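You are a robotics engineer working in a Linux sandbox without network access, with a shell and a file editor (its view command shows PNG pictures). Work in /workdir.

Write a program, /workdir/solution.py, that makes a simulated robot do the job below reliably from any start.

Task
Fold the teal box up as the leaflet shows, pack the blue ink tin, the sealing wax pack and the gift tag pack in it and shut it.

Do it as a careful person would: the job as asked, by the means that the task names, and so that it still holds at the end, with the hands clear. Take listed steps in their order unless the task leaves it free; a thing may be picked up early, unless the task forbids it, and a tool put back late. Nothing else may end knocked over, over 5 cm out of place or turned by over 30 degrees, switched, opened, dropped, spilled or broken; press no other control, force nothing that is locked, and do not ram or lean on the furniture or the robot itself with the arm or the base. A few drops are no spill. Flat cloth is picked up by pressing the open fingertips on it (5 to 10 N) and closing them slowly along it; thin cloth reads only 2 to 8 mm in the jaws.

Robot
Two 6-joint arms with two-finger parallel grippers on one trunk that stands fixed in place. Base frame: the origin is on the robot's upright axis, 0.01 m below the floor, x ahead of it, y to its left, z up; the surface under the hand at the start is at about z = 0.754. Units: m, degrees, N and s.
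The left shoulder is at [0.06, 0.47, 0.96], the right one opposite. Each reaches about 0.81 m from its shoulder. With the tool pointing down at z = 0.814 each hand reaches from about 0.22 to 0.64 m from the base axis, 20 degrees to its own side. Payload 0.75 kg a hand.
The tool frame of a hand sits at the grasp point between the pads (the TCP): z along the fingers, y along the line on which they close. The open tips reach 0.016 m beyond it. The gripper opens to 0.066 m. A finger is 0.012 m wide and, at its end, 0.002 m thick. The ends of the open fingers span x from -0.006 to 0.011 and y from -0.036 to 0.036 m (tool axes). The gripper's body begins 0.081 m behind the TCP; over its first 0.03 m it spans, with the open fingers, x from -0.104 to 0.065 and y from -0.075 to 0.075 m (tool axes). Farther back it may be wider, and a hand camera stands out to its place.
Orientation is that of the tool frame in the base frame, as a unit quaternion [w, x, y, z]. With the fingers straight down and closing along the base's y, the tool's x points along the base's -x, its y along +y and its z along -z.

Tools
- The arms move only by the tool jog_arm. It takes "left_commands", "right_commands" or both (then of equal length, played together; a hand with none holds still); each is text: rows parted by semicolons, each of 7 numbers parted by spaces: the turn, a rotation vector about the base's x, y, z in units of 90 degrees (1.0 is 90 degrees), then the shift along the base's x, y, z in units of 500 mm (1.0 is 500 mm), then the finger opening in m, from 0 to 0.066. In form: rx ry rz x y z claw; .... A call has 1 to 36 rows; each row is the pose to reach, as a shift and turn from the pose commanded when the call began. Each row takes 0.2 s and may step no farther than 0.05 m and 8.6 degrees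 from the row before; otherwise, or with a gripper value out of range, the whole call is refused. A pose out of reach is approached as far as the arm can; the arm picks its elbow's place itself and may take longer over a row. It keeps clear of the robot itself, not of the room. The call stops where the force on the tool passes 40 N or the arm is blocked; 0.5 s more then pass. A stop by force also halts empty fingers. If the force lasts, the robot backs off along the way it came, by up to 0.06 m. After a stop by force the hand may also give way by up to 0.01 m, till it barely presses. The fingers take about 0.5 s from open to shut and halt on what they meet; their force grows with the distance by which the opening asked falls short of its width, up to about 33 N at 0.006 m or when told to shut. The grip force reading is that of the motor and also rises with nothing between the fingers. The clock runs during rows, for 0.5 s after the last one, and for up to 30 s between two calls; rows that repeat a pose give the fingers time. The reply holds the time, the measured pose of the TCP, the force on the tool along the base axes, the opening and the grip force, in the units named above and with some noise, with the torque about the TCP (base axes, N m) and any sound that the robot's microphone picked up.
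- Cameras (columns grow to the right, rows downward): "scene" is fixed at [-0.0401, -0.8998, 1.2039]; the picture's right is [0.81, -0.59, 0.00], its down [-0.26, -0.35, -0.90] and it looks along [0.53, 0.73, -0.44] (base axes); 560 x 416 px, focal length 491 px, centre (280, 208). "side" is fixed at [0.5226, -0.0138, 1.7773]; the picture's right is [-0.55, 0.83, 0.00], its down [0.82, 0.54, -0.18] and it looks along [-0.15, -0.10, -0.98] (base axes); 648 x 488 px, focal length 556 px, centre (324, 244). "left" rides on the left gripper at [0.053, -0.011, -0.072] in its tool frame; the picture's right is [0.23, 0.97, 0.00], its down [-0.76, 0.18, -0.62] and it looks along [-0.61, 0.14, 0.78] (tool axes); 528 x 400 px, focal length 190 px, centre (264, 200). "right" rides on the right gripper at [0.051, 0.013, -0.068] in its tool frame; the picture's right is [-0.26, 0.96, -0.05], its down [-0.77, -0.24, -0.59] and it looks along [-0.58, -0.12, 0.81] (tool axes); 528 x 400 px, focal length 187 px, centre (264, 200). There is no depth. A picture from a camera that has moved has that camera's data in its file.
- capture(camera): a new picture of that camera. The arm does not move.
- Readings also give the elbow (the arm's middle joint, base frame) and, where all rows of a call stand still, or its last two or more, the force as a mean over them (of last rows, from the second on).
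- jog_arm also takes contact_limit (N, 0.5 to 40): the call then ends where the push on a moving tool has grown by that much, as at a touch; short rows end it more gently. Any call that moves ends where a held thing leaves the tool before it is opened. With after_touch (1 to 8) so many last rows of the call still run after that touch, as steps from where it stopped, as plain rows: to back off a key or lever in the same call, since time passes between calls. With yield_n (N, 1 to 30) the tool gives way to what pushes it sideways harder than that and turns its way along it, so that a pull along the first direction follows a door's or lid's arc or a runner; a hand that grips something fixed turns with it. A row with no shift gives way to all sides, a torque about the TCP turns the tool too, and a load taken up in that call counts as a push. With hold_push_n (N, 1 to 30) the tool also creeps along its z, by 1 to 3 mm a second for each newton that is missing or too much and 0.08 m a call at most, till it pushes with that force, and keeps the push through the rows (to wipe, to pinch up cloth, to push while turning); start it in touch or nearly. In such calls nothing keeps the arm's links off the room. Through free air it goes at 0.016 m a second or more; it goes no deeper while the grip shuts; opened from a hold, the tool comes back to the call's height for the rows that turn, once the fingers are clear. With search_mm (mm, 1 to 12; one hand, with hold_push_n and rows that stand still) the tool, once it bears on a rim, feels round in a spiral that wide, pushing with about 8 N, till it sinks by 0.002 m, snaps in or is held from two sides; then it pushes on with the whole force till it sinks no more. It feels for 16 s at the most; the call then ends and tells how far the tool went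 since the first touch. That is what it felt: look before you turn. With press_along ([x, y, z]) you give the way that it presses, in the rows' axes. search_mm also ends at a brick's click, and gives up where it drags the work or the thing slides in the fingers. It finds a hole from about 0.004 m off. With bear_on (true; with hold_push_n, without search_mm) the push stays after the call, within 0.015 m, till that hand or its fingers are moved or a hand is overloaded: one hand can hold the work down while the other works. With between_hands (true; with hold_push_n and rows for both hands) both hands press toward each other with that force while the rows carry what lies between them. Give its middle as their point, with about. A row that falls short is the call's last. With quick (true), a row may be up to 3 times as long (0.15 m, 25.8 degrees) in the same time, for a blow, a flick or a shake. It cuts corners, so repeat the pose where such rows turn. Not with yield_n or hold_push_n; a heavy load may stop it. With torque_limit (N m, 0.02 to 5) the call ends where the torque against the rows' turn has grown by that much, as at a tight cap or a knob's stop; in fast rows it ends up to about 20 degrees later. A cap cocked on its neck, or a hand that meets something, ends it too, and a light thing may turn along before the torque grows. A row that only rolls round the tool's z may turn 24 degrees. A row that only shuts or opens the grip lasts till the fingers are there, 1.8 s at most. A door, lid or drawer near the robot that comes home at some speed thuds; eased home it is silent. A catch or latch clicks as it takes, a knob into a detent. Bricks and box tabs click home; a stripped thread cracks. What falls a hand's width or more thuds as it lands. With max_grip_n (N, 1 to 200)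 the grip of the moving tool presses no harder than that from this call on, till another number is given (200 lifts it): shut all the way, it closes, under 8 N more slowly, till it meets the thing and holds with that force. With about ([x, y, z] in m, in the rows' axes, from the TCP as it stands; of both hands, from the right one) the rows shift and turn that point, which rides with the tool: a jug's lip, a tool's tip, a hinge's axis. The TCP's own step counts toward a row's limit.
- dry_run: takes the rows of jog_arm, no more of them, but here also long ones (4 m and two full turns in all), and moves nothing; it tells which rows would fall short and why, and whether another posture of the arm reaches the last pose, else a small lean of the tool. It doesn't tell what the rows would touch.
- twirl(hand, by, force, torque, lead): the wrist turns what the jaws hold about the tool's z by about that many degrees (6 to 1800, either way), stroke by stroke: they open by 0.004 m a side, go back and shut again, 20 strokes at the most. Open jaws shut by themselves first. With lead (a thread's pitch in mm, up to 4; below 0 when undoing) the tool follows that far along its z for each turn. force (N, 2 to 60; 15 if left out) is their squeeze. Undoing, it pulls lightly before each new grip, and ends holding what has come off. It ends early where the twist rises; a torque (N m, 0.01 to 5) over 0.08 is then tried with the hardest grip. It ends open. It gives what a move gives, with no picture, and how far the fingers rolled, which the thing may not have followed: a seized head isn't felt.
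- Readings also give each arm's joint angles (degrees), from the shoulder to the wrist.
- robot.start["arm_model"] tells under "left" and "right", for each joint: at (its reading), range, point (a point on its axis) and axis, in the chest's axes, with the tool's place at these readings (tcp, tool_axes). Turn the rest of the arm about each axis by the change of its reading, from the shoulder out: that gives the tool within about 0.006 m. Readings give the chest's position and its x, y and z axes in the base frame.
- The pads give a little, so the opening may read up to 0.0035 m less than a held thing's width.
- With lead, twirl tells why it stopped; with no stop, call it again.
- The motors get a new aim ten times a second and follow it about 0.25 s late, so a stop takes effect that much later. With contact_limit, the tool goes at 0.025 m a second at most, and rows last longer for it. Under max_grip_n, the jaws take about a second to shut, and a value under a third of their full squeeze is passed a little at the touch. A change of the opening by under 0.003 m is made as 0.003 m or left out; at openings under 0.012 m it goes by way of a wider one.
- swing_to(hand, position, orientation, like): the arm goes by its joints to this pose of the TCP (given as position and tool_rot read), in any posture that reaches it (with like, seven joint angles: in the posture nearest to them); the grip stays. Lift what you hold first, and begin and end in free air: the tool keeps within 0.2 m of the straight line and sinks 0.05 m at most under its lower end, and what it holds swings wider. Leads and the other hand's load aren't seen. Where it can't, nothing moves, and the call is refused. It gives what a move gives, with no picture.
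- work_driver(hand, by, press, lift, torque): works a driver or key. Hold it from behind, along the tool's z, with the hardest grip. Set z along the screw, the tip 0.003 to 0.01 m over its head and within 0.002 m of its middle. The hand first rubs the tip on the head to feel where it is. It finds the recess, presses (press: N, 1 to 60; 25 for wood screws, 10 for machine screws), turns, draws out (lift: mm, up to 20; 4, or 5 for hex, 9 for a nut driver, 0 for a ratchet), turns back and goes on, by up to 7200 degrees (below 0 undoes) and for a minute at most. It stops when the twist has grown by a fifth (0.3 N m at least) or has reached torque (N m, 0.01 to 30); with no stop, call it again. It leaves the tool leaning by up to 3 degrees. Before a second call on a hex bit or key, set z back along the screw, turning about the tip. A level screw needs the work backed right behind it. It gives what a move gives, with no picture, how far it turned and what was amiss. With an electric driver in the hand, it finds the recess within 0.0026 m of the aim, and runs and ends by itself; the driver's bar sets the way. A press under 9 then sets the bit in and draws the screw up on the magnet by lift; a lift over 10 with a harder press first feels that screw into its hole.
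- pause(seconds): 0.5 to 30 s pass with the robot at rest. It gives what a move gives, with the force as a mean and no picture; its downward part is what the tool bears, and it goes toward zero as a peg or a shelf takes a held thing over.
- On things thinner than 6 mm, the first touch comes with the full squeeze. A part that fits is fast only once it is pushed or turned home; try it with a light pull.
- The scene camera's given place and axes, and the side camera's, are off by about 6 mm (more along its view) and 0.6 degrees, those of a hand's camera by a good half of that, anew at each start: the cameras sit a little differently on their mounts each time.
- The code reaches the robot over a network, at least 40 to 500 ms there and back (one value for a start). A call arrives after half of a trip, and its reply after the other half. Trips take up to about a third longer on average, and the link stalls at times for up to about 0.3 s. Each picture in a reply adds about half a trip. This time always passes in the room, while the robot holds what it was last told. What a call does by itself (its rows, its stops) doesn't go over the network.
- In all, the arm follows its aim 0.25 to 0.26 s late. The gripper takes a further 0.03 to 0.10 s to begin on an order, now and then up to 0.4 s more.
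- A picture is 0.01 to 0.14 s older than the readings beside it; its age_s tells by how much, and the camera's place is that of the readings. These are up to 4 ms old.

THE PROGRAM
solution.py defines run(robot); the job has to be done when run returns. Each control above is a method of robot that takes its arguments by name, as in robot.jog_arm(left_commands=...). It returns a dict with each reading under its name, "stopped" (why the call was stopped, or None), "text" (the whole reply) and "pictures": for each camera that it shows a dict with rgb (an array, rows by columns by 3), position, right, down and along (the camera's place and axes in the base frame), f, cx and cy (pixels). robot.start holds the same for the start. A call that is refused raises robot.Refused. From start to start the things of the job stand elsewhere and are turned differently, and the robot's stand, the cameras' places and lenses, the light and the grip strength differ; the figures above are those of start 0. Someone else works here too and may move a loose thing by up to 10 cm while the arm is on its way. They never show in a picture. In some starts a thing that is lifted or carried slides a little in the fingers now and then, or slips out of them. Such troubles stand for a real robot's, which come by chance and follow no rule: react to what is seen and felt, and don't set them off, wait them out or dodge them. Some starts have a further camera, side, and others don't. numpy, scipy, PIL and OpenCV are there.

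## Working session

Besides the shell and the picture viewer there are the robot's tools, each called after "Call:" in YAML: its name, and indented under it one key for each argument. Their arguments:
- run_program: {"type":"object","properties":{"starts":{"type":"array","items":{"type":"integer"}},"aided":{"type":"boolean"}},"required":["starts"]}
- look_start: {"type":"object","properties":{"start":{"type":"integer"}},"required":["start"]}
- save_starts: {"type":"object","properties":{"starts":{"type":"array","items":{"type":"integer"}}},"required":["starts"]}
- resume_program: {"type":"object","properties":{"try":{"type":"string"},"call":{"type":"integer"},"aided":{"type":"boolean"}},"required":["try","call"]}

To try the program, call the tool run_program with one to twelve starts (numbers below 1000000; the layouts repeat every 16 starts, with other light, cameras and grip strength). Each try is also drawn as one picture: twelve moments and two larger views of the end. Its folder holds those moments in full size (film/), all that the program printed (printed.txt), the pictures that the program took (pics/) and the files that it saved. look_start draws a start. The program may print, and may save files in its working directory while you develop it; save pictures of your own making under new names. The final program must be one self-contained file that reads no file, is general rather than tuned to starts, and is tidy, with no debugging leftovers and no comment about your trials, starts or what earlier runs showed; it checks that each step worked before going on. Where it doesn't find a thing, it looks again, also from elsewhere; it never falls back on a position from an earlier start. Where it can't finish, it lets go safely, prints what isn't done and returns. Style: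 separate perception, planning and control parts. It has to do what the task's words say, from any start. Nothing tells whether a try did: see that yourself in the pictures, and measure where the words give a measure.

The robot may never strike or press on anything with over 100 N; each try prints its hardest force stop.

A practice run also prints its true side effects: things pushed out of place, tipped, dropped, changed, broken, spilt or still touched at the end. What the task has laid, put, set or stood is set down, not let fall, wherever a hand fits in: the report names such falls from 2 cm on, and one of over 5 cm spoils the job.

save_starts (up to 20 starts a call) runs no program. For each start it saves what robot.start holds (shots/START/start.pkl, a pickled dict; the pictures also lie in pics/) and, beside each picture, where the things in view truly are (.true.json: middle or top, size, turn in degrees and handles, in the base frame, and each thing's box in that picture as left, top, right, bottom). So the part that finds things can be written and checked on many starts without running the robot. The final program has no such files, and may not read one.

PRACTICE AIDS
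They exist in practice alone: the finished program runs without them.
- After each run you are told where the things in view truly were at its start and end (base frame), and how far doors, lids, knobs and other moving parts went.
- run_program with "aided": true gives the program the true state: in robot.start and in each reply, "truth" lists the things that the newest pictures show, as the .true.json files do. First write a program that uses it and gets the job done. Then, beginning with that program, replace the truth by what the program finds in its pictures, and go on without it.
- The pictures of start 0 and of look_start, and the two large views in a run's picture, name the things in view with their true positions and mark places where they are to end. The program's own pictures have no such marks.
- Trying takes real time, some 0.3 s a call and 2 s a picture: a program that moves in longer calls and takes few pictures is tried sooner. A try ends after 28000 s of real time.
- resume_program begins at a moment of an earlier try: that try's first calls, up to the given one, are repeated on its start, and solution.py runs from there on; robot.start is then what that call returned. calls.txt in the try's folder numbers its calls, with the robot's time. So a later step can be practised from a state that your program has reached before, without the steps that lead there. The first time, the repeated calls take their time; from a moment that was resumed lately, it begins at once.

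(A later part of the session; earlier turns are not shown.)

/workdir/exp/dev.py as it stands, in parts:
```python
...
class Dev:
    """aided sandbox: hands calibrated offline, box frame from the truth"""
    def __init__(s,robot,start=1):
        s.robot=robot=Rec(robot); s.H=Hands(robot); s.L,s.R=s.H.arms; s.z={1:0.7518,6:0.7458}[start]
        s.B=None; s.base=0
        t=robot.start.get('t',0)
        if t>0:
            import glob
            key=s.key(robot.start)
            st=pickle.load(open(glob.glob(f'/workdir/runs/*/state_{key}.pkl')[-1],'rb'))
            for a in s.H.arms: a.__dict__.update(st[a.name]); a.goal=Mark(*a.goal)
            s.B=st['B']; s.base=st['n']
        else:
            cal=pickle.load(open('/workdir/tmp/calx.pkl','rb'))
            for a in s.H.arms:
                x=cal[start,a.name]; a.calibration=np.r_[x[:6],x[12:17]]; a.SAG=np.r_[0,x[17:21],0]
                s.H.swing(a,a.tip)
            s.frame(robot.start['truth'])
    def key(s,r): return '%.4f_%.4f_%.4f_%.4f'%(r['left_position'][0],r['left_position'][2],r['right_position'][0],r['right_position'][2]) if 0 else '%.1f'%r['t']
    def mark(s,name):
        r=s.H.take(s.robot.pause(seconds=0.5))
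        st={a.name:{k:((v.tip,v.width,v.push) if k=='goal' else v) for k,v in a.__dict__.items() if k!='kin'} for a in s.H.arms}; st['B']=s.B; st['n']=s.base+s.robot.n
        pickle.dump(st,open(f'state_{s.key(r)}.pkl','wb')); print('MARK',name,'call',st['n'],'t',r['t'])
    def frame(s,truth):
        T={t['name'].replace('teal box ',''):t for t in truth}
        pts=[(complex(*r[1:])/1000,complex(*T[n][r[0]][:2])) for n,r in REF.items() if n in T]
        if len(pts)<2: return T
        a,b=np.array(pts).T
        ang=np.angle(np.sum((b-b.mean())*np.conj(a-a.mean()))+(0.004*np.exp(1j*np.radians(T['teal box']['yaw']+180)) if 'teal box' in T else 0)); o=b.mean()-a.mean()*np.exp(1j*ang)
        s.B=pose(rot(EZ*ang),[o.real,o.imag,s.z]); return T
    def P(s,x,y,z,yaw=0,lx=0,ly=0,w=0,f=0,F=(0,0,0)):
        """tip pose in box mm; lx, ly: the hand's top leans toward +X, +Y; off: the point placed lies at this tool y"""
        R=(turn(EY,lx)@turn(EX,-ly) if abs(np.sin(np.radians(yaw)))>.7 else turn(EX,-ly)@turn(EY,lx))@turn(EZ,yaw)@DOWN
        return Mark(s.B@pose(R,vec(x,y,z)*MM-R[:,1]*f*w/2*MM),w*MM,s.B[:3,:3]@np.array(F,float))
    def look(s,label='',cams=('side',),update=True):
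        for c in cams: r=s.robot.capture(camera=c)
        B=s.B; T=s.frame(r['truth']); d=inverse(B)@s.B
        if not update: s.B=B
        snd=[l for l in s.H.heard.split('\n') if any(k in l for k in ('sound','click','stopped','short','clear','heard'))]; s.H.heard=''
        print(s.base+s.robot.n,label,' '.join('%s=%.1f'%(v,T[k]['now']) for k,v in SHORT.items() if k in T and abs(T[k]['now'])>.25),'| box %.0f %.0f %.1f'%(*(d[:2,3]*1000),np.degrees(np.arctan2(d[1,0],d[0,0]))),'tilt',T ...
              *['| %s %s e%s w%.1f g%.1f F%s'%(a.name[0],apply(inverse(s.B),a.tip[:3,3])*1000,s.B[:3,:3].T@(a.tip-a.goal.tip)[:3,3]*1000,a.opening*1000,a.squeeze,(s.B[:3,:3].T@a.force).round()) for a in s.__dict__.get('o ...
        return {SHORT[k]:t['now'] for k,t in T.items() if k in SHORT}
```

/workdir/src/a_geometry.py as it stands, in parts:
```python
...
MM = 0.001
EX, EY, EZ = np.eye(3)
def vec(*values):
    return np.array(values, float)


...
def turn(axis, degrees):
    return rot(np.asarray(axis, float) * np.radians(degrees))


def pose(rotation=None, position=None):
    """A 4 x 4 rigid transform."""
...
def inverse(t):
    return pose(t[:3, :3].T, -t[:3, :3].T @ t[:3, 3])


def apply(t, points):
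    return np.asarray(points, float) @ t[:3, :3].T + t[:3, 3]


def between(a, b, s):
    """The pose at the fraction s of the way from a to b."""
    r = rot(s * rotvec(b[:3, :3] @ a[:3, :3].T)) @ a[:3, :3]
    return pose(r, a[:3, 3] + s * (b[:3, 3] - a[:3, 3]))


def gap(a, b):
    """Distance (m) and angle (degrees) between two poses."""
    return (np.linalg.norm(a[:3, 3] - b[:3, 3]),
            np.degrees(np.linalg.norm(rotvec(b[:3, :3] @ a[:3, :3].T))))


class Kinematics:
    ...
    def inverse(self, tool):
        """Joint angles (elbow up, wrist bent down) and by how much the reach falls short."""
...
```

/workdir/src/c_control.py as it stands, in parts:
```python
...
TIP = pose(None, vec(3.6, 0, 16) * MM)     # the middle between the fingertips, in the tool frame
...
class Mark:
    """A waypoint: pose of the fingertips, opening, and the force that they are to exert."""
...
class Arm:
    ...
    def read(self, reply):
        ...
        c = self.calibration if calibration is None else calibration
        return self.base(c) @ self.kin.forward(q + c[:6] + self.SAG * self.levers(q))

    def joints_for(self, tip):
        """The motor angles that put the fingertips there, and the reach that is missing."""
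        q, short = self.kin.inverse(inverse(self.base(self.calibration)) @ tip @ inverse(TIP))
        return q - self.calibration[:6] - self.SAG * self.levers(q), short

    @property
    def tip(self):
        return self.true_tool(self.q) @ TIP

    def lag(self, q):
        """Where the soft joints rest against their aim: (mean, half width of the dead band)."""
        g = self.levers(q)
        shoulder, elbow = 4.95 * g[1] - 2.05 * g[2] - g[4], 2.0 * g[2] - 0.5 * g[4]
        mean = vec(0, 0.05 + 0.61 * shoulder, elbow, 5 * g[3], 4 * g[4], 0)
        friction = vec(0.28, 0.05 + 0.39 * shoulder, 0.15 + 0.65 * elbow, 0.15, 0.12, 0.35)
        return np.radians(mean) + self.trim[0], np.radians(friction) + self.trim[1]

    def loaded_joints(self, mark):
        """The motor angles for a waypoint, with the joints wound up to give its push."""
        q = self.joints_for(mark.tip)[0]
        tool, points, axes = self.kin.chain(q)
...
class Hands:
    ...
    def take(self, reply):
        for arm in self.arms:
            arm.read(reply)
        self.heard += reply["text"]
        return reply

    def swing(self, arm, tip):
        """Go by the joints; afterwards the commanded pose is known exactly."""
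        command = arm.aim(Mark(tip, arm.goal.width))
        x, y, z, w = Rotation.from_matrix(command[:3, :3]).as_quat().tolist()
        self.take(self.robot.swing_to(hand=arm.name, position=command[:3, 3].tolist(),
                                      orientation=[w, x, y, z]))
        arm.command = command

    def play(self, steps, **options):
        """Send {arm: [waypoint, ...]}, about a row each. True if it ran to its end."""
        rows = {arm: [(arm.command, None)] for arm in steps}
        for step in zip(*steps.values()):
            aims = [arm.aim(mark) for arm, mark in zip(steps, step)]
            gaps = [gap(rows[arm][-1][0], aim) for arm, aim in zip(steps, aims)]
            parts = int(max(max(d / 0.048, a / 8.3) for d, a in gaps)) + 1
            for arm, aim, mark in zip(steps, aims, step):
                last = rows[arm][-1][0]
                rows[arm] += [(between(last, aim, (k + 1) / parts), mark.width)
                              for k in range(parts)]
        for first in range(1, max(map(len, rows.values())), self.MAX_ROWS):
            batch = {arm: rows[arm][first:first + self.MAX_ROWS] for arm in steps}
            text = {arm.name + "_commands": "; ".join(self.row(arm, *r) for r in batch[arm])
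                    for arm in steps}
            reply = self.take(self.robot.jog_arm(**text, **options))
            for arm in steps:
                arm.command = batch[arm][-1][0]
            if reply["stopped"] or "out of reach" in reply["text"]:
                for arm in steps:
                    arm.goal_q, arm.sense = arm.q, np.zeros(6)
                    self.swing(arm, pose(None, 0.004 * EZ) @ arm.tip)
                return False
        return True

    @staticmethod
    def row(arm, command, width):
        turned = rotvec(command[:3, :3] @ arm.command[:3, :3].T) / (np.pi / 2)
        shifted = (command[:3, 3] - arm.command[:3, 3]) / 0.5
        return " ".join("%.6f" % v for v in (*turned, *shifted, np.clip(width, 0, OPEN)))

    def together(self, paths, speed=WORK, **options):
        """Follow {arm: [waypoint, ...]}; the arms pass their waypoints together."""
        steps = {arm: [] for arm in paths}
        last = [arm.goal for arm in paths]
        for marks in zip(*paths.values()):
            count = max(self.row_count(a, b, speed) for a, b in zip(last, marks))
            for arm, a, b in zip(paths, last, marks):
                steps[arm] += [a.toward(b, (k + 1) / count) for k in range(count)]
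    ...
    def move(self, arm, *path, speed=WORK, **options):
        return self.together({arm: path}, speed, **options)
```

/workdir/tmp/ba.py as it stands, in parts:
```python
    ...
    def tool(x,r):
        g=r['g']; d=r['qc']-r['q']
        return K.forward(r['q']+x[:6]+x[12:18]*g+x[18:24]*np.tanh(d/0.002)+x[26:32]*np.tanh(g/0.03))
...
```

View /workdir/tmp/m.png

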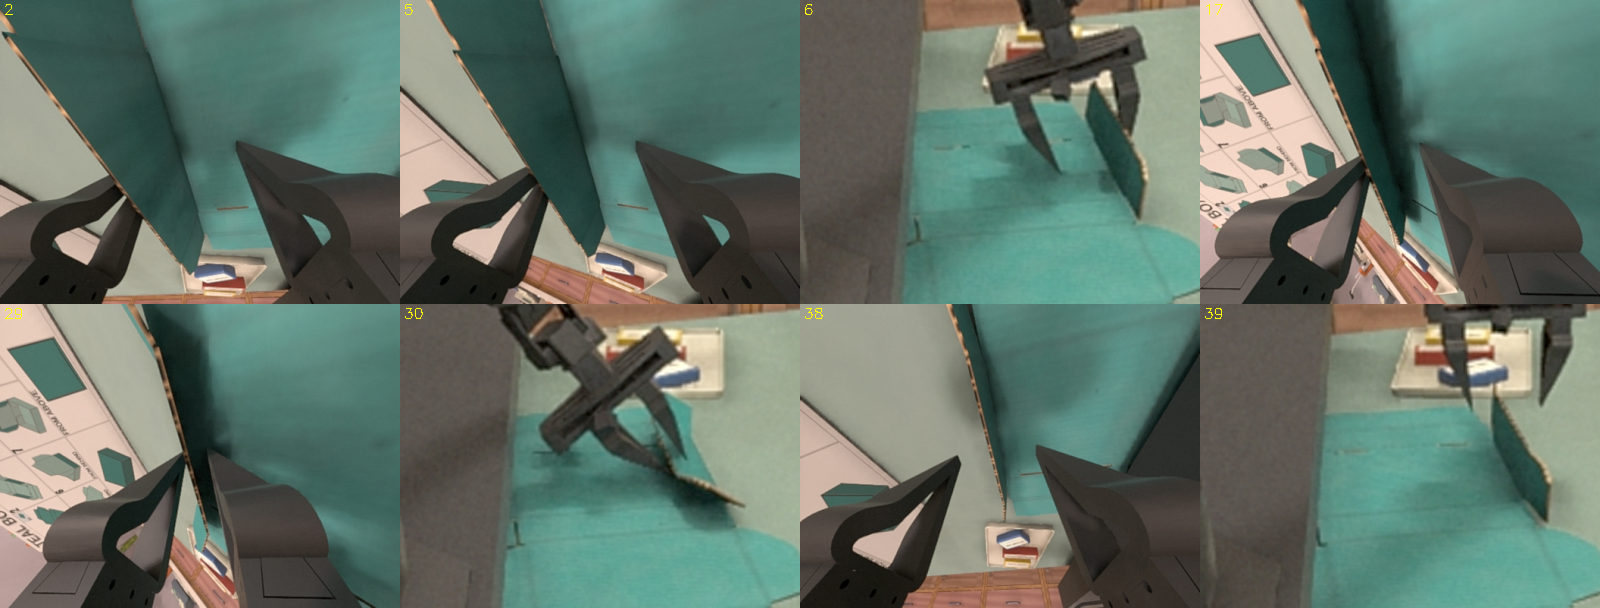

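```bash
cd /workdir
cat > src/b_blank.py <<'E'

# ======================================================================================
# The box blank (millimetres). The box frame stands on the table under the floor's middle;
# its y points to the front wall, its x to the far side wall.
# ======================================================================================

CARD = 3.0


class Panel:
    """A rigid piece of the blank: its flat outline and the crease that it hangs on."""

    def __init__(self, parent, crease, heading, depth, outline):
        self.parent, self.depth = parent, depth
        self.outline = np.array(outline, float)
        # x runs from the crease into the flat panel, y along the crease
        self.crease = pose(turn(EZ, heading), vec(*crease, CARD / 2) * MM)

    def folded(self, angle):
        return self.crease @ pose(turn(EY, -angle)) @ inverse(self.crease)


def both_halves(half):
    return half + [(-x, y) for x, y in half[::-1]]


def make_panels():
    panels = {
        "floor": Panel(None, (0, 0), 0, 0, both_halves([(94, -81.6), (94, 81.6)])),
        "front wall": Panel("floor", (0, 81.6), 90, 52.9, both_halves([(94, 81.6), (94, 134.5)])),
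        "wall top": Panel("front wall", (0, 134.5), 90, 6.8,
                          both_halves([(91, 134.5), (91, 141.3)])),
        "inner wall": Panel("wall top", (0, 141.3), 90, 50.5, both_halves(
            [(90.8, 141.3), (87.5, 191.8), (68, 191.8), (65, 194.8), (38, 194.8), (35, 191.8)])),
        "back wall": Panel("floor", (0, -81.6), -90, 53.6,
                           both_halves([(93.5, -135.2), (93.5, -81.6)])),
        "lid": Panel("back wall", (0, -135.2), -90, 153,
                     both_halves([(89.3, -288.2), (89.3, -135.2)])),
        "lid flap": Panel("lid", (0, -288.2), -90, 43.8, both_halves([(73, -332), (83, -288.2)])),
    }
    ear = np.array([(96.8, 78.3), (145, 78.3), (144, 120), (135, 137.9), (96.8, 137.9)])
    wall = np.array([(94, -78.3), (146.5, -78.3), (146.5, 78.3), (94, 78.3)])
    wing = np.array([(89.3, -280), (133.5, -263), (133.5, -190), (129, -179), (120, -164),
                     (107, -149), (94, -140.5), (89.3, -139)])
    for side, s in (("far", 1), ("near", -1)):
        heading = 90 - 90 * s
        panels[side + " side"] = Panel("floor", (94 * s, 0), heading, 52.5, (wall * (s, 1))[::s])
        panels[side + " wing"] = Panel("lid", (89.3 * s, -222), heading, 44.2, (wing * (s, 1))[::s])
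        for end, e in (("front", 1), ("back", -1)):
            panels[f"{side} {end} ear"] = Panel(side + " side", (121 * s, 78.3 * e), 90 * e, 59.6,
                                                (ear * (s, e))[::s * e])
    return panels


PANELS = make_panels()
CREASES = [name for name in PANELS if name != "floor"]


class Box:
    """Where the blank is, and how far each crease is folded (degrees)."""

    def __init__(self, frame, angles=None):
        self.frame = frame
        self.angles = dict(angles or dict.fromkeys(CREASES, 0.0))

    def place(self, name):
        """Takes a panel's flat coordinates (m) to the base frame."""
        panel = PANELS[name]
        if panel.parent is None:
            return self.frame
        return self.place(panel.parent) @ panel.folded(self.angles[name])

    def crease(self, name):
        """The frame of a panel's crease, fixed to the panel's parent."""
        return self.place(PANELS[name].parent) @ PANELS[name].crease

E
python3 - <<'E'
s=open('/workdir/src/c_control.py').read()
a=s.index('    def play(self'); b=s.index('    @staticmethod\n    def row(')
s=s[:a]+'''    def play(self, steps, **options):
        """Send {arm: [waypoint, ...]}, about a row each. True if it ran to its end."""
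        queue = [[(arm.aim(mark), mark.width) for arm, mark in zip(steps, step)]
                 for step in zip(*steps.values())]
        while queue:
            queue = self.subdivided([arm.command for arm in steps], queue)
            batch = queue[:self.MAX_ROWS]
            text = {arm.name + "_commands": "; ".join(self.row(arm, *r[i]) for r in batch)
                    for i, arm in enumerate(steps)}
            reply = self.take(self.robot.jog_arm(**text, **options))
            for arm, (command, _) in zip(steps, batch[-1]):
                arm.command = command
            if not reply["stopped"] and "out of reach" not in reply["text"]:
                queue = queue[len(batch):]
            elif "left the tool" in (reply["stopped"] or "") and len(steps) == 1:
                arm.command = arm.tool
                row = re.search(r"stopped in row (\\d+)", reply["text"])
                queue = queue[int(row.group(1) if row else len(batch)) - 1:]
            else:
                for arm in steps:
                    arm.goal_q, arm.sense = arm.q, np.zeros(6)
                    self.swing(arm, pose(None, 0.004 * EZ) @ arm.tip)
                return False
        return True

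    @staticmethod
    def subdivided(commands, queue):
        """The same rows, with more between those that step too far."""
        rows = []
        for row in queue:
            gaps = [gap(last, aim) for last, (aim, _) in zip(commands, row)]
            parts = int(max(max(d / 0.048, a / 8.3) for d, a in gaps)) + 1
            rows += [[(between(last, aim, (k + 1) / parts), width)
                      for last, (aim, width) in zip(commands, row)] for k in range(parts)]
            commands = [aim for aim, _ in row]
        return rows

'''+s[b:]
s=s.replace('''    def swing(self''','''    def wait(self, seconds):
        self.take(self.robot.pause(seconds=seconds))

    def swing(self''')
open('/workdir/src/c_control.py','w').write(s)
s=open('/workdir/src/a_geometry.py').read()
open('/workdir/src/a_geometry.py','w').write('import re\n\n'+s)
s=open('/workdir/exp/dev.py').read()
s=s.replace("    def look(s,label=''","""    @property
    def box(s):
        a=dict.fromkeys(CREASES,0.0); a.update(s.__dict__.get('old',{}))
        for k,t in s.robot.truth.items():
            k=k.replace('left','far').replace('right','near').replace('lid wing','wing')
            if k in a: a[k]=t['now']
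        return Box(s.B,a)
    def look(s,label=''""")
s=s.replace("s.base=st['n']","s.base=st['n']; s.old=st.get('angles',{})").replace("st['B']=s.B;","st['B']=s.B; st['angles']=s.box.angles;")
s=s.replace("if k in T and abs(T[k]['now'])>.25)","if k in T and s.changed(k,T[k]['now']))").replace("    def key(s,r)","""    def changed(s,k,v):
        o=s.__dict__.setdefault('shown',{})
        if abs(o.get(k,0)-v)>1.5: o[k]=v; return True
    def key(s,r)""")
s=s.replace("snd=[l for l in","snd=[l[:110] for l in").replace("'%s=%.1f'%(v","'%s=%.0f'%(v").replace("'tilt',T.get('teal box',{}).get('tilt'),","'tilt %s'%T['teal box']['tilt'] if T.get('teal box',{}).get('tilt') else '',")
s=s.replace("""'| %s %s e%s w%.1f g%.1f F%s'%(a.name[0],apply(inverse(s.B),a.tip[:3,3])*1000,s.B[:3,:3].T@(a.tip-a.goal.tip)[:3,3]*1000,a.opening*1000,a.squeeze,(s.B[:3,:3].T@a.force).round())""","""'| %s e %.0f %.0f %.0f w%.0f g%.0f F %.0f %.0f %.0f'%(a.name[0],*(s.B[:3,:3].T@(a.tip-a.goal.tip)[:3,3]*1000),a.opening*1000,a.squeeze,*(s.B[:3,:3].T@a.force))""")
open('/workdir/exp/dev.py','w').write(s)
E
cat > src/e_plan.py <<'E'

# ======================================================================================
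# Planning
# ======================================================================================

DOWN = np.diag([-1.0, 1, -1])      # fingers down, closing along y


def polar(radius, degrees):
    return radius * vec(np.cos(np.radians(degrees)), np.sin(np.radians(degrees)))


def bearing(v):
    return np.degrees(np.arctan2(v[1], v[0]))


class Fold:
    """One hand's strokes at a crease whose parent panel lies on the table.

    The inner fingertip pins the parent, `inset` mm from the crease. The hand tilts inward about
    it, and the outer finger carries the panel round.
    """

    PRESS = 20.0
    MAX_TILT = 48.0

    def __init__(self, box, name, along=0.0, flipped=False):
        self.frame = box.crease(name) @ pose(None, vec(0, along, 0) * MM)
        self.depth, self.angle = PANELS[name].depth, box.angles[name]
        self.roll = turn(EZ, 180 * flipped)

    def mark(self, inset, tilt, width, press=PRESS, lift=0.0, squeeze=0.0):
        axes = turn(EY, -tilt) @ turn(EZ, 90) @ DOWN
        height = CARD / 2 + lift + 2 * np.sin(np.radians(max(tilt, 0)))
        middle = vec(-inset, 0, height) - axes[:, 1] * width / 2
        return Mark(self.frame @ pose(axes @ self.roll, middle * MM), (width - squeeze) * MM,
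                    -press * EZ)

    def outer_face(self, inset, angle, radius):
        """A point of the panel's outer face, as seen from the inner fingertip."""
        return polar(radius, angle) + polar(CARD / 2, angle - 90) + vec(inset, -CARD / 2)

    def carry_edge(self, inset, last, tilt=0.0):
        """(tilt, width) pairs that keep the panel's edge on one spot of the outer finger."""
        spot = self.outer_face(inset, self.angle, self.depth) @ polar(1, tilt + 90)
        for angle in np.linspace(self.angle, last, int((last - self.angle) / 7) + 2):
            edge = self.outer_face(inset, angle, self.depth)
            tilt = bearing(edge) - np.degrees(np.arcsin(min(1, spot / np.linalg.norm(edge))))
            tilt = min(tilt, self.MAX_TILT)
            yield tilt, edge @ polar(1, tilt) - 0.09 * edge @ polar(1, tilt + 90)

    def carry_face(self, inset, last):
        """(tilt, width) pairs that keep the outer fingertip on one spot of the panel's face."""
        for angle in np.linspace(85, last, 8):
            spot = self.outer_face(inset, angle, 0.63 * self.depth) - vec(0, 1)
            yield bearing(spot), np.linalg.norm(spot)

    def span(self, inset):
        return self.outer_face(inset, self.angle, self.depth)[0]

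E
cat > exp/fl.py <<'E'
def drag(d,x,y,yaw):
    H=d.H; P=d.P
    def pins(z,F): return {d.L:P(0,165,z+2,-90,0,25,60,F=(0,0,-F)),d.R:P(0,-200,z,90,0,0,60,F=(0,0,-F))}
    seq=lambda l:{a:[p[a] for p in l] for a in H.arms}
    H.together(seq([pins(40,0)]),H.FAST); H.together(seq([pins(3,0),pins(3,8)]))
    B0=d.B; B1=pose(turn(EZ,yaw),(x,y,B0[2,3])); l=[]
    for s in np.linspace(0,1,6): d.B=between(B0,B1,s); l.append(pins(3,8))
    H.together(seq(l+[pins(3,0),pins(40,0)])); d.look('dragged')
    H.together({d.L:[P(0,260,150,-90,0,0,60)],d.R:[P(0,-150,90,90,0,0,60)]},H.FAST)
def fold(d,arm,name,goal,last,along=0,flipped=False,hold=10):
    H=d.H; d.only=[arm]
    for k in range(7):
        f=Fold(d.box,name,along,flipped); top=f.depth*np.sin(np.radians(min(f.angle,90)))+12
        if f.angle>goal: break
        if f.angle<25:
            a=10; wo=min(66,f.span(a)+5); t=-np.degrees(2.8/f.span(a))
            path=[f.mark(a,*p,squeeze=9) for p in f.carry_edge(a,f.angle+58,t)]; opt=dict(max_grip_n=9); back=[]
        elif f.angle<58:
            a=min(22,62-f.span(0)); wo=min(66,f.span(a)+6); t=0
            path=[f.mark(a,*p) for p in f.carry_edge(a,min(120,f.angle+80))]; opt={}; back=path[:3:-1]
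        else:
            a=min(f.depth-4,66-f.span(0)); wo=66; t=0
            path=[f.mark(a,15,min(66,a+24))]+[f.mark(a,*p) for p in f.carry_face(a,last)]; opt={}; back=path[::-1]
        a0=min(a,wo-f.span(0)-4)
        H.move(arm,f.mark(a0,t,wo,0,max(top,70*(k==0))),f.mark(a0,t,wo,0,top),speed=H.FAST)
        H.move(arm,f.mark(a0,t,wo,0,max(top-20,4)),f.mark(a,t,wo,0,3),f.mark(a,t,wo,0),f.mark(a,t,wo))
        if opt: H.move(arm,path[0],speed=H.SLOW,**opt)
        H.move(arm,*path,speed=(0.01,7)); d.look('fold '+name,(arm.name,'side'),False)
        if f.angle>=58: H.wait(hold)
        if opt:
            t,w=list(f.carry_edge(a,f.angle+58,t))[-1]; back=[f.mark(a,t,w+6),f.mark(a,t-20,wo)]
        H.move(arm,*back,f.mark(a,0,66,5),f.mark(a,0,66,0),f.mark(a,0,66,0,8),f.mark(15,0,66,0,f.depth+12),speed=(0.012,7),max_grip_n=200); d.look('  rest',(arm.name,'side'))
    H.move(arm,f.mark(15,0,66,0,75),speed=H.FAST)
E
cat > mk <<'E'
#!/bin/bash
cd /workdir; cat src/*.py exp/dev.py exp/fl.py exp/$1.py > solution.py; python3 -m py_compile solution.py
E
cat > exp/e13.py <<'E'
def run(robot):
    d=Dev(robot); H=d.H; R=d.R; L=d.L; P=d.P
    drag(d,0.35,-0.12,0); d.mark('dragged')
    fold(d,R,'far side',78,142,-20); fold(d,R,'near side',78,142,20); d.mark('sides')
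    fold(d,R,'far wing',88,170); fold(d,R,'near wing',88,170); d.mark('wings')
    fold(d,R,'lid flap',88,170); d.mark('flap')
E
./mk e13
```

```text
(no output)
```

Call:
run_program:
  starts: [1]
  aided: true

```text
start 1: the program ran to its end; ended at 454 s after 410 calls; force stops 0; side effects: none; picture: runs/024_start1/film.png
truly, at the start (base frame, m): teal box middle [0.333, -0.059, 0.753], turned -173.0 degrees; blue ink tin middle [0.344, 0.212, 0.765], turned 32.0 degrees; teal box inside top [0.333, -0.061, 0.755], turned -173.0 degrees; sealing wax pack middle [0.328, 0.29, 0.766], turned -6.0 degrees; gift tag pack middle [0.337, 0.364, 0.764], turned 171.0 degrees; teal box front wall middle [0.32, 0.048, 0.753], turned to -0.0 degrees (shut 90.0, open 0.0); teal box wall top middle [0.317, 0.078, 0.753], turned to -0.0 degrees (shut 90.0, open 0.0); teal box left front ear middle [0.44, 0.062, 0.753], turned to -0.0 degrees (shut 90.0, open 0.0); teal box inner wall middle [0.313, 0.107, 0.753], turned to -0.0 degrees (shut 90.0, open 0.0); teal box left side middle [0.453, -0.045, 0.753], turned to 0.0 degrees (shut 90.0, open 0.0); teal box right front ear middle [0.201, 0.033, 0.753], turned to -0.0 degrees (shut 90.0, open 0.0); teal box right side middle [0.213, -0.073, 0.753], turned to 0.0 degrees (shut 90.0, open 0.0); teal box back wall middle [0.346, -0.167, 0.753], turned to -0.0 degrees (shut 90.0, open 0.0); teal box left back ear middle [0.465, -0.152, 0.753], turned to 0.0 degrees (shut 90.0, open 0.0); teal box right back ear middle [0.226, -0.18, 0.753], turned to 0.0 degrees (shut 90.0, open 0.0); picking tray middle [0.342, 0.292, 0.758], turned -7.0 degrees
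truly, at the end (base frame, m): teal box middle [0.328, -0.121, 0.753], turned 174.0 degrees; blue ink tin middle [0.344, 0.212, 0.765], turned 32.0 degrees; teal box inside top [0.328, -0.122, 0.755], turned 174.0 degrees; sealing wax pack middle [0.328, 0.29, 0.766], turned -6.0 degrees; gift tag pack middle [0.337, 0.364, 0.764], turned 171.0 degrees; teal box inner wall middle [0.344, 0.046, 0.753], turned to 0.0 degrees (shut 90.0, open 0.0); teal box wall top middle [0.341, 0.017, 0.753], turned to -0.0 degrees (shut 90.0, open 0.0); picking tray middle [0.342, 0.292, 0.758], turned -7.0 degrees; teal box front wall middle [0.338, -0.013, 0.753], turned to 0.0 degrees (shut 90.0, open 0.0); teal box left front ear middle [0.436, -0.023, 0.779], turned to -0.6 degrees (shut 90.0, open 0.0); teal box right front ear middle [0.218, -0.002, 0.753], turned to 0.0 degrees (shut 90.0, open 0.0); teal box left side middle [0.426, -0.13, 0.78], turned to 80.9 degrees (shut 90.0, open 0.0); teal box right back ear middle [0.197, -0.216, 0.753], turned to 0.2 degrees (shut 90.0, open 0.0); teal box right lid wing middle [0.197, -0.324, 0.753], turned to 0.0 degrees (shut 90.0, open 0.0); teal box back wall middle [0.317, -0.229, 0.753], turned to -0.0 degrees (shut 90.0, open 0.0); teal box lid middle [0.307, -0.331, 0.753], turned to 0.0 degrees (shut 90.0, open 0.0)
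truly, parts that move: teal box front wall turns from 90 (shut) to 0 (open) degrees: -0 at the start, -0 to 0.1 on the way, 0 at the end; teal box wall top turns from 90 (shut) to 0 (open) degrees: -0 at the start, -0 to -0 on the way, -0 at the end; teal box left front ear turns from 90 (shut) to 0 (open) degrees: -0 at the start, -6.2 to -0 on the way, -0.6 at the end; teal box inner wall turns from 90 (shut) to 0 (open) degrees: -0 at the start, -0 to -0 on the way, 0 at the end; teal box left side turns from 90 (shut) to 0 (open) degrees: 0 at the start, 0 to 137.7 on the way, 80.9 at the end; teal box right front ear turns from 90 (shut) to 0 (open) degrees: -0 at the start, -0 to -0 on the way, 0 at the end; teal box right side turns from 90 (shut) to 0 (open) degrees: 0 at the start, 0 to 0 on the way, 0 at the end; teal box back wall turns from 90 (shut) to 0 (open) degrees: -0 at the start, -0.1 to -0 on the way, -0 at the end
 g0 F 0 1 -2 right hand out of reach, approached as far as the arm can: row 1 (row 1: joint 6 at its end (1 is at the shoul right hand out of reach, approached as far as the arm can: row 1 (row 1: joint 6 at its end (1 is at the shoul right hand out of reach, approached as far as the arm can: row 1 (row 1: joint 6 at its end (1 is at the shoul right hand out of reach, approached as far as the arm can: row 1 (row 1: joint 6 at its end (1 is at the shoul
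365   rest  | box 0 0 0.0  | r e 0 1 0 w40 g0 F 1 1 -3 right hand out of reach, approached as far as the arm can: row 1 (row 1: joint 6 at its end (1 is at the shoul
375 fold lid flap  | box 0 0 0.0  right hand out of reach, approached as far as the arm can: row 1 (row 1: joint 6 at its end (1 is at the shoul right hand out of reach, approached as far as the arm can: row 1 (row 1: joint 6 at its end (1 is at the shoul right hand out of reach, approached as far as the arm can: row 1 (row 1: joint 6 at its end (1 is at the shoul right hand out of reach, approached as far as the arm can: row 1 (row 1: joint 6 at its end (1 is at the shoul
379   rest  | box 0 0 0.0  right hand out of reach, approached as far as the arm can: row 1 (row 1: joint 6 at its end (1 is at the shoul
389 fold lid flap  | box 0 0 0.0  right hand out of reach, approached as far as the arm can: row 1 (row 1: joint 6 at its end (1 is at the shoul right hand out of reach, approached as far as the arm can: row 1 (row 1: joint 6 at its end (1 is at the shoul right hand out of reach, approached as far as the arm can: row 1 (row 1: joint 6 at its end (1 is at the shoul right hand out of reach, approached as far as the arm can: row 1 (row 1: joint 6 at its end (1 is at the shoul
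393   rest  | box 0 0 0.0  right hand out of reach, approached as far as the arm can: row 1 (row 1: joint 6 at its end (1 is at the shoul
403 fold lid flap  | box -0 0 0.0  right hand out of reach, approached as far as the arm can: row 1 (row 1: joint 6 at its end (1 is at the shoul right hand out of reach, approached as far as the arm can: row 1 (row 1: joint 6 at its end (1 is at the shoul right hand out of reach, approached as far as the arm can: row 1 (row 1: joint 6 at its end (1 is at the shoul right hand out of reach, approached as far as the arm can: row 1 (row 1: joint 6 at its end (1 is at the shoul
407   rest  | box -0 0 0.0  right hand out of reach, approached as far as the arm can: row 1 (row 1: joint 6 at its end (1 is at the shoul
MARK flap call 410 t 453.5
```

```bash
cd /workdir && grep -v "out of reach" runs/024_start1/printed.txt | cut -c1-150 | head -32
```

```text
6 dragged  | box 0 4 0.5  | l e -0 -1 1 w60 g0 F -0 1 -4 | r e 1 -0 -1 w60 g0 F -0 0 -3
MARK dragged call 8 t 15.3
14 fold far side  | box -0 -0 -0.5  | r e -2 -1 -4 w49 g0 F -1 0 23
17   rest  | box -1 -1 -0.3  | r e 1 -0 1 w66 g0 F 0 -0 -4
23 fold far side LS=3 | box 0 0 -0.9  | r e -2 -2 -4 w49 g0 F -2 -1 23
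26   rest  | box 0 -0 -0.6  | r e 1 -1 0 w66 g0 F 0 -1 -4
32 fold far side LS=52 | box -4 0 -1.0  | r e 5 -3 -2 w50 g3 F 8 3 18
35   rest LS=24 | box -6 -1 -0.8  | r e 1 -1 0 w66 g0 F 1 -0 -4
41 fold far side LS=80 | box -1 -1 -0.4  | r e 4 -3 -1 w43 g7 F 7 3 18
44   rest LS=40 | box -3 -1 -0.5  | r e 1 -0 -0 w65 g0 F 1 -0 -3
49 fold far side LS=120 | box 1 -0 -0.2  | r e 1 -1 -1 w26 g0 F 4 3 20
52   rest LS=64 | box -2 -1 0.1  | r e -0 1 1 w66 g0 F -0 -0 -4
57 fold far side LS=138 LFE=-6 LBE=-6 | box -0 -0 -0.0  | r e 4 -2 -0 w25 g0 F 6 4 19
61   rest LS=81 LFE=-1 LBE=-1 | box -3 -1 0.1  | r e 1 -0 0 w66 g0 F 0 -0 -4
MARK sides call 163 t 194.8
172   rest  | box -1 -1 -0.3  | r e 1 0 0 w64 g0 F -0 -1 -5
178 fold far wing LW=49 | box -3 1 -1.6  | r e 1 -1 -1 w45 g4 F 8 1 15
181   rest LW=22 | box -6 1 -1.8  | r e -1 -0 0 w65 g0 F 1 -0 -3
187 fold far wing LW=78 | box 1 0 -0.6  | r e 3 -1 -1 w38 g6 F 7 0 16
190   rest LW=38 | box -4 -1 -0.6  | r e -1 0 0 w66 g0 F 1 -1 -4
195 fold far wing LW=122 | box 1 0 -0.0  | r e -2 1 -1 w26 g0 F -1 1 23
198   rest LW=65 | box 0 -0 0.1  | r e 0 1 -1 w66 g0 F -0 1 -4
203 fold far wing LW=161 | box -3 -1 -0.7  | r e -1 -1 2 w17 g13 F -11 -3 28
207   rest LW=97 | box 2 -0 -1.6  | r e -0 1 -1 w64 g0 F -0 1 -3
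MARK wings call 309 t 366.9
MARK flap call 410 t 453.5
```

```bash
cd /workdir && python3 - <<'E'
s=open('/workdir/exp/fl.py').read()
s=s.replace("    H=d.H; d.only=[arm]\n    for k","    H=d.H; d.only=[arm]\n    flipped=min((False,True),key=lambda fl:abs(arm.joints_for(Fold(d.box,name,along,fl).mark(20,20,50).tip)[0][5]-arm.q[5]*.5))\n    for k")
open('/workdir/exp/fl.py','w').write(s)
s=open('/workdir/exp/dev.py').read()
s=s.replace("            return r\n        return g","            if 'out of reach' in r['text']:\n                self.bad=self.__dict__.get('bad',0)+1\n                if self.bad>2: raise Exception([l for l in r['text'].split('\\n') if 'reach' in l])\n            return r\n        return g")
s=s.replace("snd=[l[:110] for","snd=[l.replace('approached as far as the arm can','')[:130] for")
open('/workdir/exp/dev.py','w').write(s)
E
cat > exp/e13.py <<'E'
def run(robot):
    d=Dev(robot); H=d.H; R=d.R; L=d.L; P=d.P
    fold(d,R,'far side',78,142,-20); fold(d,R,'near side',78,142,20); d.mark('sides')
    fold(d,R,'far wing',88,170); fold(d,R,'near wing',88,170); d.mark('wings')
    fold(d,R,'lid flap',88,170); d.mark('flap')
E
./mk e13
```

```text
(no output)
```

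Call:
resume_program:
  try: "024_start1"
  call: 8
  aided: true

```text
start 1: the program crashed; ended at 123 s after 67 calls; force stops 0; side effects: none; picture: runs/025_start1/film.png
truly, at the start (base frame, m): teal box middle [0.333, -0.059, 0.753], turned -173.0 degrees; blue ink tin middle [0.344, 0.212, 0.765], turned 32.0 degrees; teal box inside top [0.333, -0.061, 0.755], turned -173.0 degrees; sealing wax pack middle [0.328, 0.29, 0.766], turned -6.0 degrees; gift tag pack middle [0.337, 0.364, 0.764], turned 171.0 degrees; teal box front wall middle [0.32, 0.048, 0.753], turned to -0.0 degrees (shut 90.0, open 0.0); teal box wall top middle [0.317, 0.078, 0.753], turned to -0.0 degrees (shut 90.0, open 0.0); teal box left front ear middle [0.44, 0.062, 0.753], turned to -0.0 degrees (shut 90.0, open 0.0); teal box inner wall middle [0.313, 0.107, 0.753], turned to -0.0 degrees (shut 90.0, open 0.0); teal box left side middle [0.453, -0.045, 0.753], turned to 0.0 degrees (shut 90.0, open 0.0); teal box right front ear middle [0.201, 0.033, 0.753], turned to -0.0 degrees (shut 90.0, open 0.0); teal box right side middle [0.213, -0.073, 0.753], turned to 0.0 degrees (shut 90.0, open 0.0); teal box back wall middle [0.346, -0.167, 0.753], turned to -0.0 degrees (shut 90.0, open 0.0); teal box left back ear middle [0.465, -0.152, 0.753], turned to 0.0 degrees (shut 90.0, open 0.0); teal box right back ear middle [0.226, -0.18, 0.753], turned to 0.0 degrees (shut 90.0, open 0.0); picking tray middle [0.342, 0.292, 0.758], turned -7.0 degrees
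truly, at the end (base frame, m): teal box middle [0.326, -0.122, 0.753], turned -180.0 degrees; blue ink tin middle [0.344, 0.212, 0.765], turned 32.0 degrees; teal box inside top [0.326, -0.124, 0.755], turned -180.0 degrees; sealing wax pack middle [0.328, 0.29, 0.766], turned -6.0 degrees; gift tag pack middle [0.337, 0.364, 0.764], turned 171.0 degrees; teal box right side middle [0.205, -0.123, 0.753], turned to 0.1 degrees (shut 90.0, open 0.0); teal box right back ear middle [0.206, -0.23, 0.753], turned to 0.1 degrees (shut 90.0, open 0.0); teal box right front ear middle [0.205, -0.015, 0.753], turned to 0.0 degrees (shut 90.0, open 0.0); teal box back wall middle [0.327, -0.23, 0.753], turned to 0.0 degrees (shut 90.0, open 0.0); teal box front wall middle [0.325, -0.014, 0.753], turned to 0.0 degrees (shut 90.0, open 0.0); teal box inner wall middle [0.325, 0.046, 0.753], turned to 0.0 degrees (shut 90.0, open 0.0); teal box wall top middle [0.325, 0.016, 0.753], turned to -0.0 degrees (shut 90.0, open 0.0); teal box right lid wing middle [0.217, -0.337, 0.753], turned to 0.0 degrees (shut 90.0, open 0.0); teal box left side middle [0.424, -0.121, 0.78], turned to 81.5 degrees (shut 90.0, open 0.0); teal box left front ear middle [0.424, -0.014, 0.779], turned to -0.9 degrees (shut 90.0, open 0.0); picking tray middle [0.342, 0.292, 0.758], turned -7.0 degrees
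truly, parts that move: teal box front wall turns from 90 (shut) to 0 (open) degrees: -0 at the start, -0 to 0.1 on the way, 0 at the end; teal box wall top turns from 90 (shut) to 0 (open) degrees: -0 at the start, -0 to -0 on the way, -0 at the end; teal box left front ear turns from 90 (shut) to 0 (open) degrees: -0 at the start, -11.6 to -0 on the way, -0.9 at the end; teal box inner wall turns from 90 (shut) to 0 (open) degrees: -0 at the start, -0 to -0 on the way, 0 at the end; teal box left side turns from 90 (shut) to 0 (open) degrees: 0 at the start, 0 to 139.1 on the way, 81.5 at the end; teal box right front ear turns from 90 (shut) to 0 (open) degrees: -0 at the start, -0 to -0 on the way, 0 at the end; teal box right side turns from 90 (shut) to 0 (open) degrees: 0 at the start, 0 to 0.1 on the way, 0.1 at the end; teal box back wall turns from 90 (shut) to 0 (open) degrees: -0 at the start, -0 to -0 on the way, 0 at the end
14 fold far side  | box -0 0 -0.4  | r e -2 -1 -4 w49 g0 F -2 -0 22
17   rest  | box -1 -0 -0.1  | r e 0 0 1 w66 g0 F 1 0 -4
23 fold far side  | box 1 -0 -0.8  | r e -3 -1 -5 w47 g0 F -2 -0 22
26   rest  | box 0 -1 -0.2  | r e 1 -1 1 w66 g0 F 2 0 -4
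32 fold far side LS=10 | box 0 0 -0.4  | r e -3 -1 -5 w47 g0 F -2 -1 24
35   rest  | box 0 0 -0.2  | r e 1 -1 -0 w66 g0 F 2 0 -4
41 fold far side LS=60 | box -4 -0 -1.0  | r e 5 -3 -2 w49 g8 F 8 5 18
44   rest LS=28 | box -5 -1 -0.9  | r e 2 -0 2 w66 g0 F 1 0 -4
49 fold far side LS=106 | box -1 -0 0.0  | r e 3 -3 -1 w31 g0 F 4 2 22
52   rest LS=57 | box -3 -1 0.2  | r e 1 -0 0 w66 g0 F 0 0 -3
57 fold far side LS=109 | box -8 -2 -0.1  | r e 3 -3 0 w14 g2 F 7 7 11
60   rest LS=60 | box -11 -1 0.5  | r e -0 2 1 w66 g0 F 1 1 -4
65 fold far side LS=139 LFE=-10 LBE=-10 | box -1 -0 -0.2  | r e 4 -0 -0 w22 g0 F 6 3 19
69   rest LS=82 LFE=-1 LBE=-1 | box -5 -2 0.4  | r e 1 -1 1 w66 g0 F 1 1 -3
Traceback (most recent call last):
  File "solution.py", line 567, in run
    fold(d,R,'far side',78,142,-20); fold(d,R,'near side',78,142,20); d.mark('sides')
                                     ~~~~^^^^^^^^^^^^^^^^^^^^^^^^^^^
  File "solution.py", line 558, in fold
    if opt: H.move(arm,path[0],speed=H.SLOW,**opt)
            ~~~~~~^^^^^^^^^^^^^^^^^^^^^^^^^^^^^^^^
  File "solution.py", line 391, in move
    return self.together({arm: path}, speed, **options)
           ~~~~~~~~~~~~~^^^^^^^^^^^^^^^^^^^^^^^^^^^^^^^
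  File "solution.py", line 381, in together
    return self.play(steps, **options)
           ~~~~~~~~~^^^^^^^^^^^^^^^^^^
  File "solution.py", line 338, in play
    reply = self.take(self.robot.jog_arm(**text, **options))
                      ~~~~~~~~~~~~~~~~~~^^^^^^^^^^^^^^^^^^^
  File "solution.py", line 471, in g
    if self.bad>2: raise Exception([l for l in r['text'].split('\n') if 'reach' in l])
                   ^^^^^^^^^^^^^^^^^^^^^^^^^^^^^^^^^^^^^^^^^^^^^^^^^^^^^^^^^^^^^^^^^^^
Exception: ["right hand out of reach, approached as far as the arm can: row 2 (row 2: the arm would meet the robot's body; short by 0.005 m and 0.0 degrees)"]
```

```bash
cd /workdir && cat > exp/e14.py <<'E'
def run(robot):
    d=Dev(robot); H=d.H; R=d.R; L=d.L; P=d.P
    d.B=pose(None,(0,0,0))
    def ok(arm,*ms):
        r=d.robot.dry_run(**{arm.name+'_commands':'; '.join(H.row(arm,m.tip@inverse(TIP),m.width) for m in ms)}); d.txt=r['text']; return 'would meet' not in r['text'] and 'short by' not in r['text']
    def bis(arm,f,good,bad):
        for k in range(7):
            m=(good+bad)/2
            if ok(arm,*f(m)): good=m
            else: bad=m; why=d.txt
        return round(good), re.findall(r'(would meet[^;)]*|joint \d|reach)',locals().get('why',''))[-1:]
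    H.move(R,P(330,-200,900,90,0,0,66),speed=H.FAST); H.move(L,P(330,300,950,-90,0,0,66),speed=H.FAST)
    ok(R,P(330,-200,800,90,0,0,66)); print(d.txt[:300])
    for y in (0,-120,-350,-470):
        print('y',y,[(z,bis(R,lambda x:[P(330,y,z,90,0,0,66),P(x,y,z,90,0,0,66)],330,130)) for z in (735,755,775)])
    print('yaw0',[(z,bis(R,lambda x:[P(330,-120,z,0,0,0,66),P(x,-120,z,0,0,0,66)],330,130)) for z in (735,755,775,815,840,860)])
    print('tilt40',[(y,bis(R,lambda x:[P(400,y,745,90,-40,0,40),P(x,y,745,90,-40,0,40)],400,200)) for y in (-120,-350,-470)])
    H.move(L,P(330,0,850,-90,0,0,66),speed=H.FAST); print((L.tool@TIP)[:3,3]*1000)
    print('cam-cam',bis(R,lambda y:[P(330,-300,850,90,0,0,66),P(330,y,850,90,0,0,66)],-300,-20))
    print('rail-cam',bis(R,lambda y:[P(330,-300,850,0,0,0,66),P(330,y,850,0,0,0,66)],-300,-20))
    H.move(L,P(330,0,850,-90,0,35,10),speed=H.FAST); print((L.tool@TIP)[:3,3]*1000)
    print('lean',bis(R,lambda y:[P(330,-200,850,90,0,-35,10),P(330,y,850,90,0,-35,10)],-200,10))
E
./mk e14
```

```text
(no output)
```

Call:
resume_program:
  try: "024_start1"
  call: 8
  aided: true

```text
start 1: the program ran to its end; ended at 56 s after 173 calls; force stops 0; side effects: none; picture: runs/026_start1/film.png
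truly, at the start (base frame, m): teal box middle [0.333, -0.059, 0.753], turned -173.0 degrees; blue ink tin middle [0.344, 0.212, 0.765], turned 32.0 degrees; teal box inside top [0.333, -0.061, 0.755], turned -173.0 degrees; sealing wax pack middle [0.328, 0.29, 0.766], turned -6.0 degrees; gift tag pack middle [0.337, 0.364, 0.764], turned 171.0 degrees; teal box front wall middle [0.32, 0.048, 0.753], turned to -0.0 degrees (shut 90.0, open 0.0); teal box wall top middle [0.317, 0.078, 0.753], turned to -0.0 degrees (shut 90.0, open 0.0); teal box left front ear middle [0.44, 0.062, 0.753], turned to -0.0 degrees (shut 90.0, open 0.0); teal box inner wall middle [0.313, 0.107, 0.753], turned to -0.0 degrees (shut 90.0, open 0.0); teal box left side middle [0.453, -0.045, 0.753], turned to 0.0 degrees (shut 90.0, open 0.0); teal box right front ear middle [0.201, 0.033, 0.753], turned to -0.0 degrees (shut 90.0, open 0.0); teal box right side middle [0.213, -0.073, 0.753], turned to 0.0 degrees (shut 90.0, open 0.0); teal box back wall middle [0.346, -0.167, 0.753], turned to -0.0 degrees (shut 90.0, open 0.0); teal box left back ear middle [0.465, -0.152, 0.753], turned to 0.0 degrees (shut 90.0, open 0.0); teal box right back ear middle [0.226, -0.18, 0.753], turned to 0.0 degrees (shut 90.0, open 0.0); picking tray middle [0.342, 0.292, 0.758], turned -7.0 degrees
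truly, at the end (base frame, m): teal box middle [0.35, -0.116, 0.753], turned -179.0 degrees; blue ink tin middle [0.344, 0.212, 0.765], turned 32.0 degrees; teal box inside top [0.351, -0.117, 0.755], turned -179.0 degrees; sealing wax pack middle [0.328, 0.29, 0.766], turned -6.0 degrees; gift tag pack middle [0.337, 0.364, 0.764], turned 171.0 degrees; teal box front wall middle [0.349, -0.007, 0.753], turned to 0.0 degrees (shut 90.0, open 0.0); teal box wall top middle [0.349, 0.023, 0.753], turned to -0.0 degrees (shut 90.0, open 0.0); teal box inner wall middle [0.349, 0.052, 0.753], turned to 0.0 degrees (shut 90.0, open 0.0); teal box right front ear middle [0.229, -0.009, 0.753], turned to 0.0 degrees (shut 90.0, open 0.0); teal box back wall middle [0.352, -0.224, 0.753], turned to -0.0 degrees (shut 90.0, open 0.0); teal box left front ear middle [0.47, -0.007, 0.753], turned to 0.0 degrees (shut 90.0, open 0.0); teal box right back ear middle [0.231, -0.224, 0.753], turned to 0.0 degrees (shut 90.0, open 0.0); teal box right side middle [0.23, -0.117, 0.753], turned to 0.0 degrees (shut 90.0, open 0.0); teal box lid middle [0.353, -0.327, 0.753], turned to 0.0 degrees (shut 90.0, open 0.0); teal box left side middle [0.471, -0.114, 0.753], turned to 0.0 degrees (shut 90.0, open 0.0); teal box left back ear middle [0.472, -0.222, 0.753], turned to 0.0 degrees (shut 90.0, open 0.0)
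truly, parts that move: teal box front wall turns from 90 (shut) to 0 (open) degrees: -0 at the start, -0 to -0 on the way, 0 at the end; teal box wall top turns from 90 (shut) to 0 (open) degrees: -0 at the start, -0 to -0 on the way, -0 at the end; teal box left front ear turns from 90 (shut) to 0 (open) degrees: -0 at the start, -0 to -0 on the way, 0 at the end; teal box inner wall turns from 90 (shut) to 0 (open) degrees: -0 at the start, -0 to -0 on the way, 0 at the end; teal box left side turns from 90 (shut) to 0 (open) degrees: 0 at the start, 0 to 0 on the way, 0 at the end; teal box right front ear turns from 90 (shut) to 0 (open) degrees: -0 at the start, -0 to -0 on the way, 0 at the end; teal box right side turns from 90 (shut) to 0 (open) degrees: 0 at the start, 0 to 0 on the way, 0 at the end; teal box back wall turns from 90 (shut) to 0 (open) degrees: -0 at the start, -0 to -0 on the way, -0 at the end
every row is in reach
y 0 [(735, (252, ['reach'])), (755, (236, ['reach'])), (775, (233, ['reach']))]
y -120 [(735, (249, ['reach'])), (755, (235, ['reach'])), (775, (233, ['reach']))]
y -350 [(735, (250, ['reach'])), (755, (235, ['reach'])), (775, (233, ['reach']))]
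y -470 [(735, (252, ['reach'])), (755, (244, ['reach'])), (775, (242, ['reach']))]
yaw0 [(735, (236, ['reach'])), (755, (202, ['reach'])), (775, (197, ['reach'])), (815, (186, ['reach'])), (840, (132, [])), (860, (132, []))]
tilt40 [(-120, (306, ['reach'])), (-350, (306, ['reach'])), (-470, (400, ['reach']))]
[329.3  -2.  850.1]
cam-cam (-162, ['reach'])
rail-cam (-156, ['reach'])
[326.4  -1.1 847.3]
lean (8, [])
```

```bash
cd /workdir
cat > exp/e15.py <<'E'
def run(robot):
    d=Dev(robot,1 if robot.start['truth'] and abs([t for t in robot.start['truth'] if t['name']=='teal box'][0]['centre'][0]-.333)<.002 else 6); H=d.H; R=arm=d.R; L=d.L; P=d.P
    drag(d,0.39,-0.13,0); d.mark('dragged'); d.only=[R]
    for name,along,G,F,dr in (('near side',20,14,28,0),('near wing',0,14,28,0),('far wing',0,14,28,0),('far side',-20,14,28,8),('lid flap',0,14,28,0)):
        flipped=min((False,True),key=lambda fl:abs(arm.joints_for(Fold(d.box,name,along,fl).mark(20,20,50).tip)[0][5]-arm.q[5]*.5))
        f=Fold(d.box,name,along,flipped); a=min(14,63-f.depth); wo=min(66,f.span(a)+5); t=-np.degrees(2.9/f.span(a)); w=f.span(a)
        H.move(arm,f.mark(a-2,t,wo,0,60),f.mark(a-2,t,wo,0,15),speed=H.FAST)
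        H.move(arm,f.mark(a-1,t,wo,0,3),f.mark(a,t,wo,0),f.mark(a,t,wo,20))
        H.move(arm,f.mark(a,t,w,20,squeeze=8),speed=H.SLOW,max_grip_n=6); d.look(name,update=False)
        H.move(arm,f.mark(a,t+4,w,F,squeeze=8),speed=H.SLOW)
        H.move(arm,f.mark(a,t+6,w,F,squeeze=12),speed=H.SLOW,max_grip_n=G); d.look(' 6',update=False)
        H.move(arm,*[f.mark(a+dr*k/30,t+6+k,w,F,squeeze=12) for k in range(0,31,5)],speed=(0.01,4)); d.look(' 36',(arm.name,'side'),update=False)
        H.move(arm,f.mark(a+dr,t+36,wo,10),f.mark(a+dr,5,66,0),f.mark(a+dr,0,66,0,10),f.mark(a,0,66,0,60),max_grip_n=200); d.look('  rest',(arm.name,'side'))
    d.mark('all')
E
./mk e15
```

```text
(no output)
```

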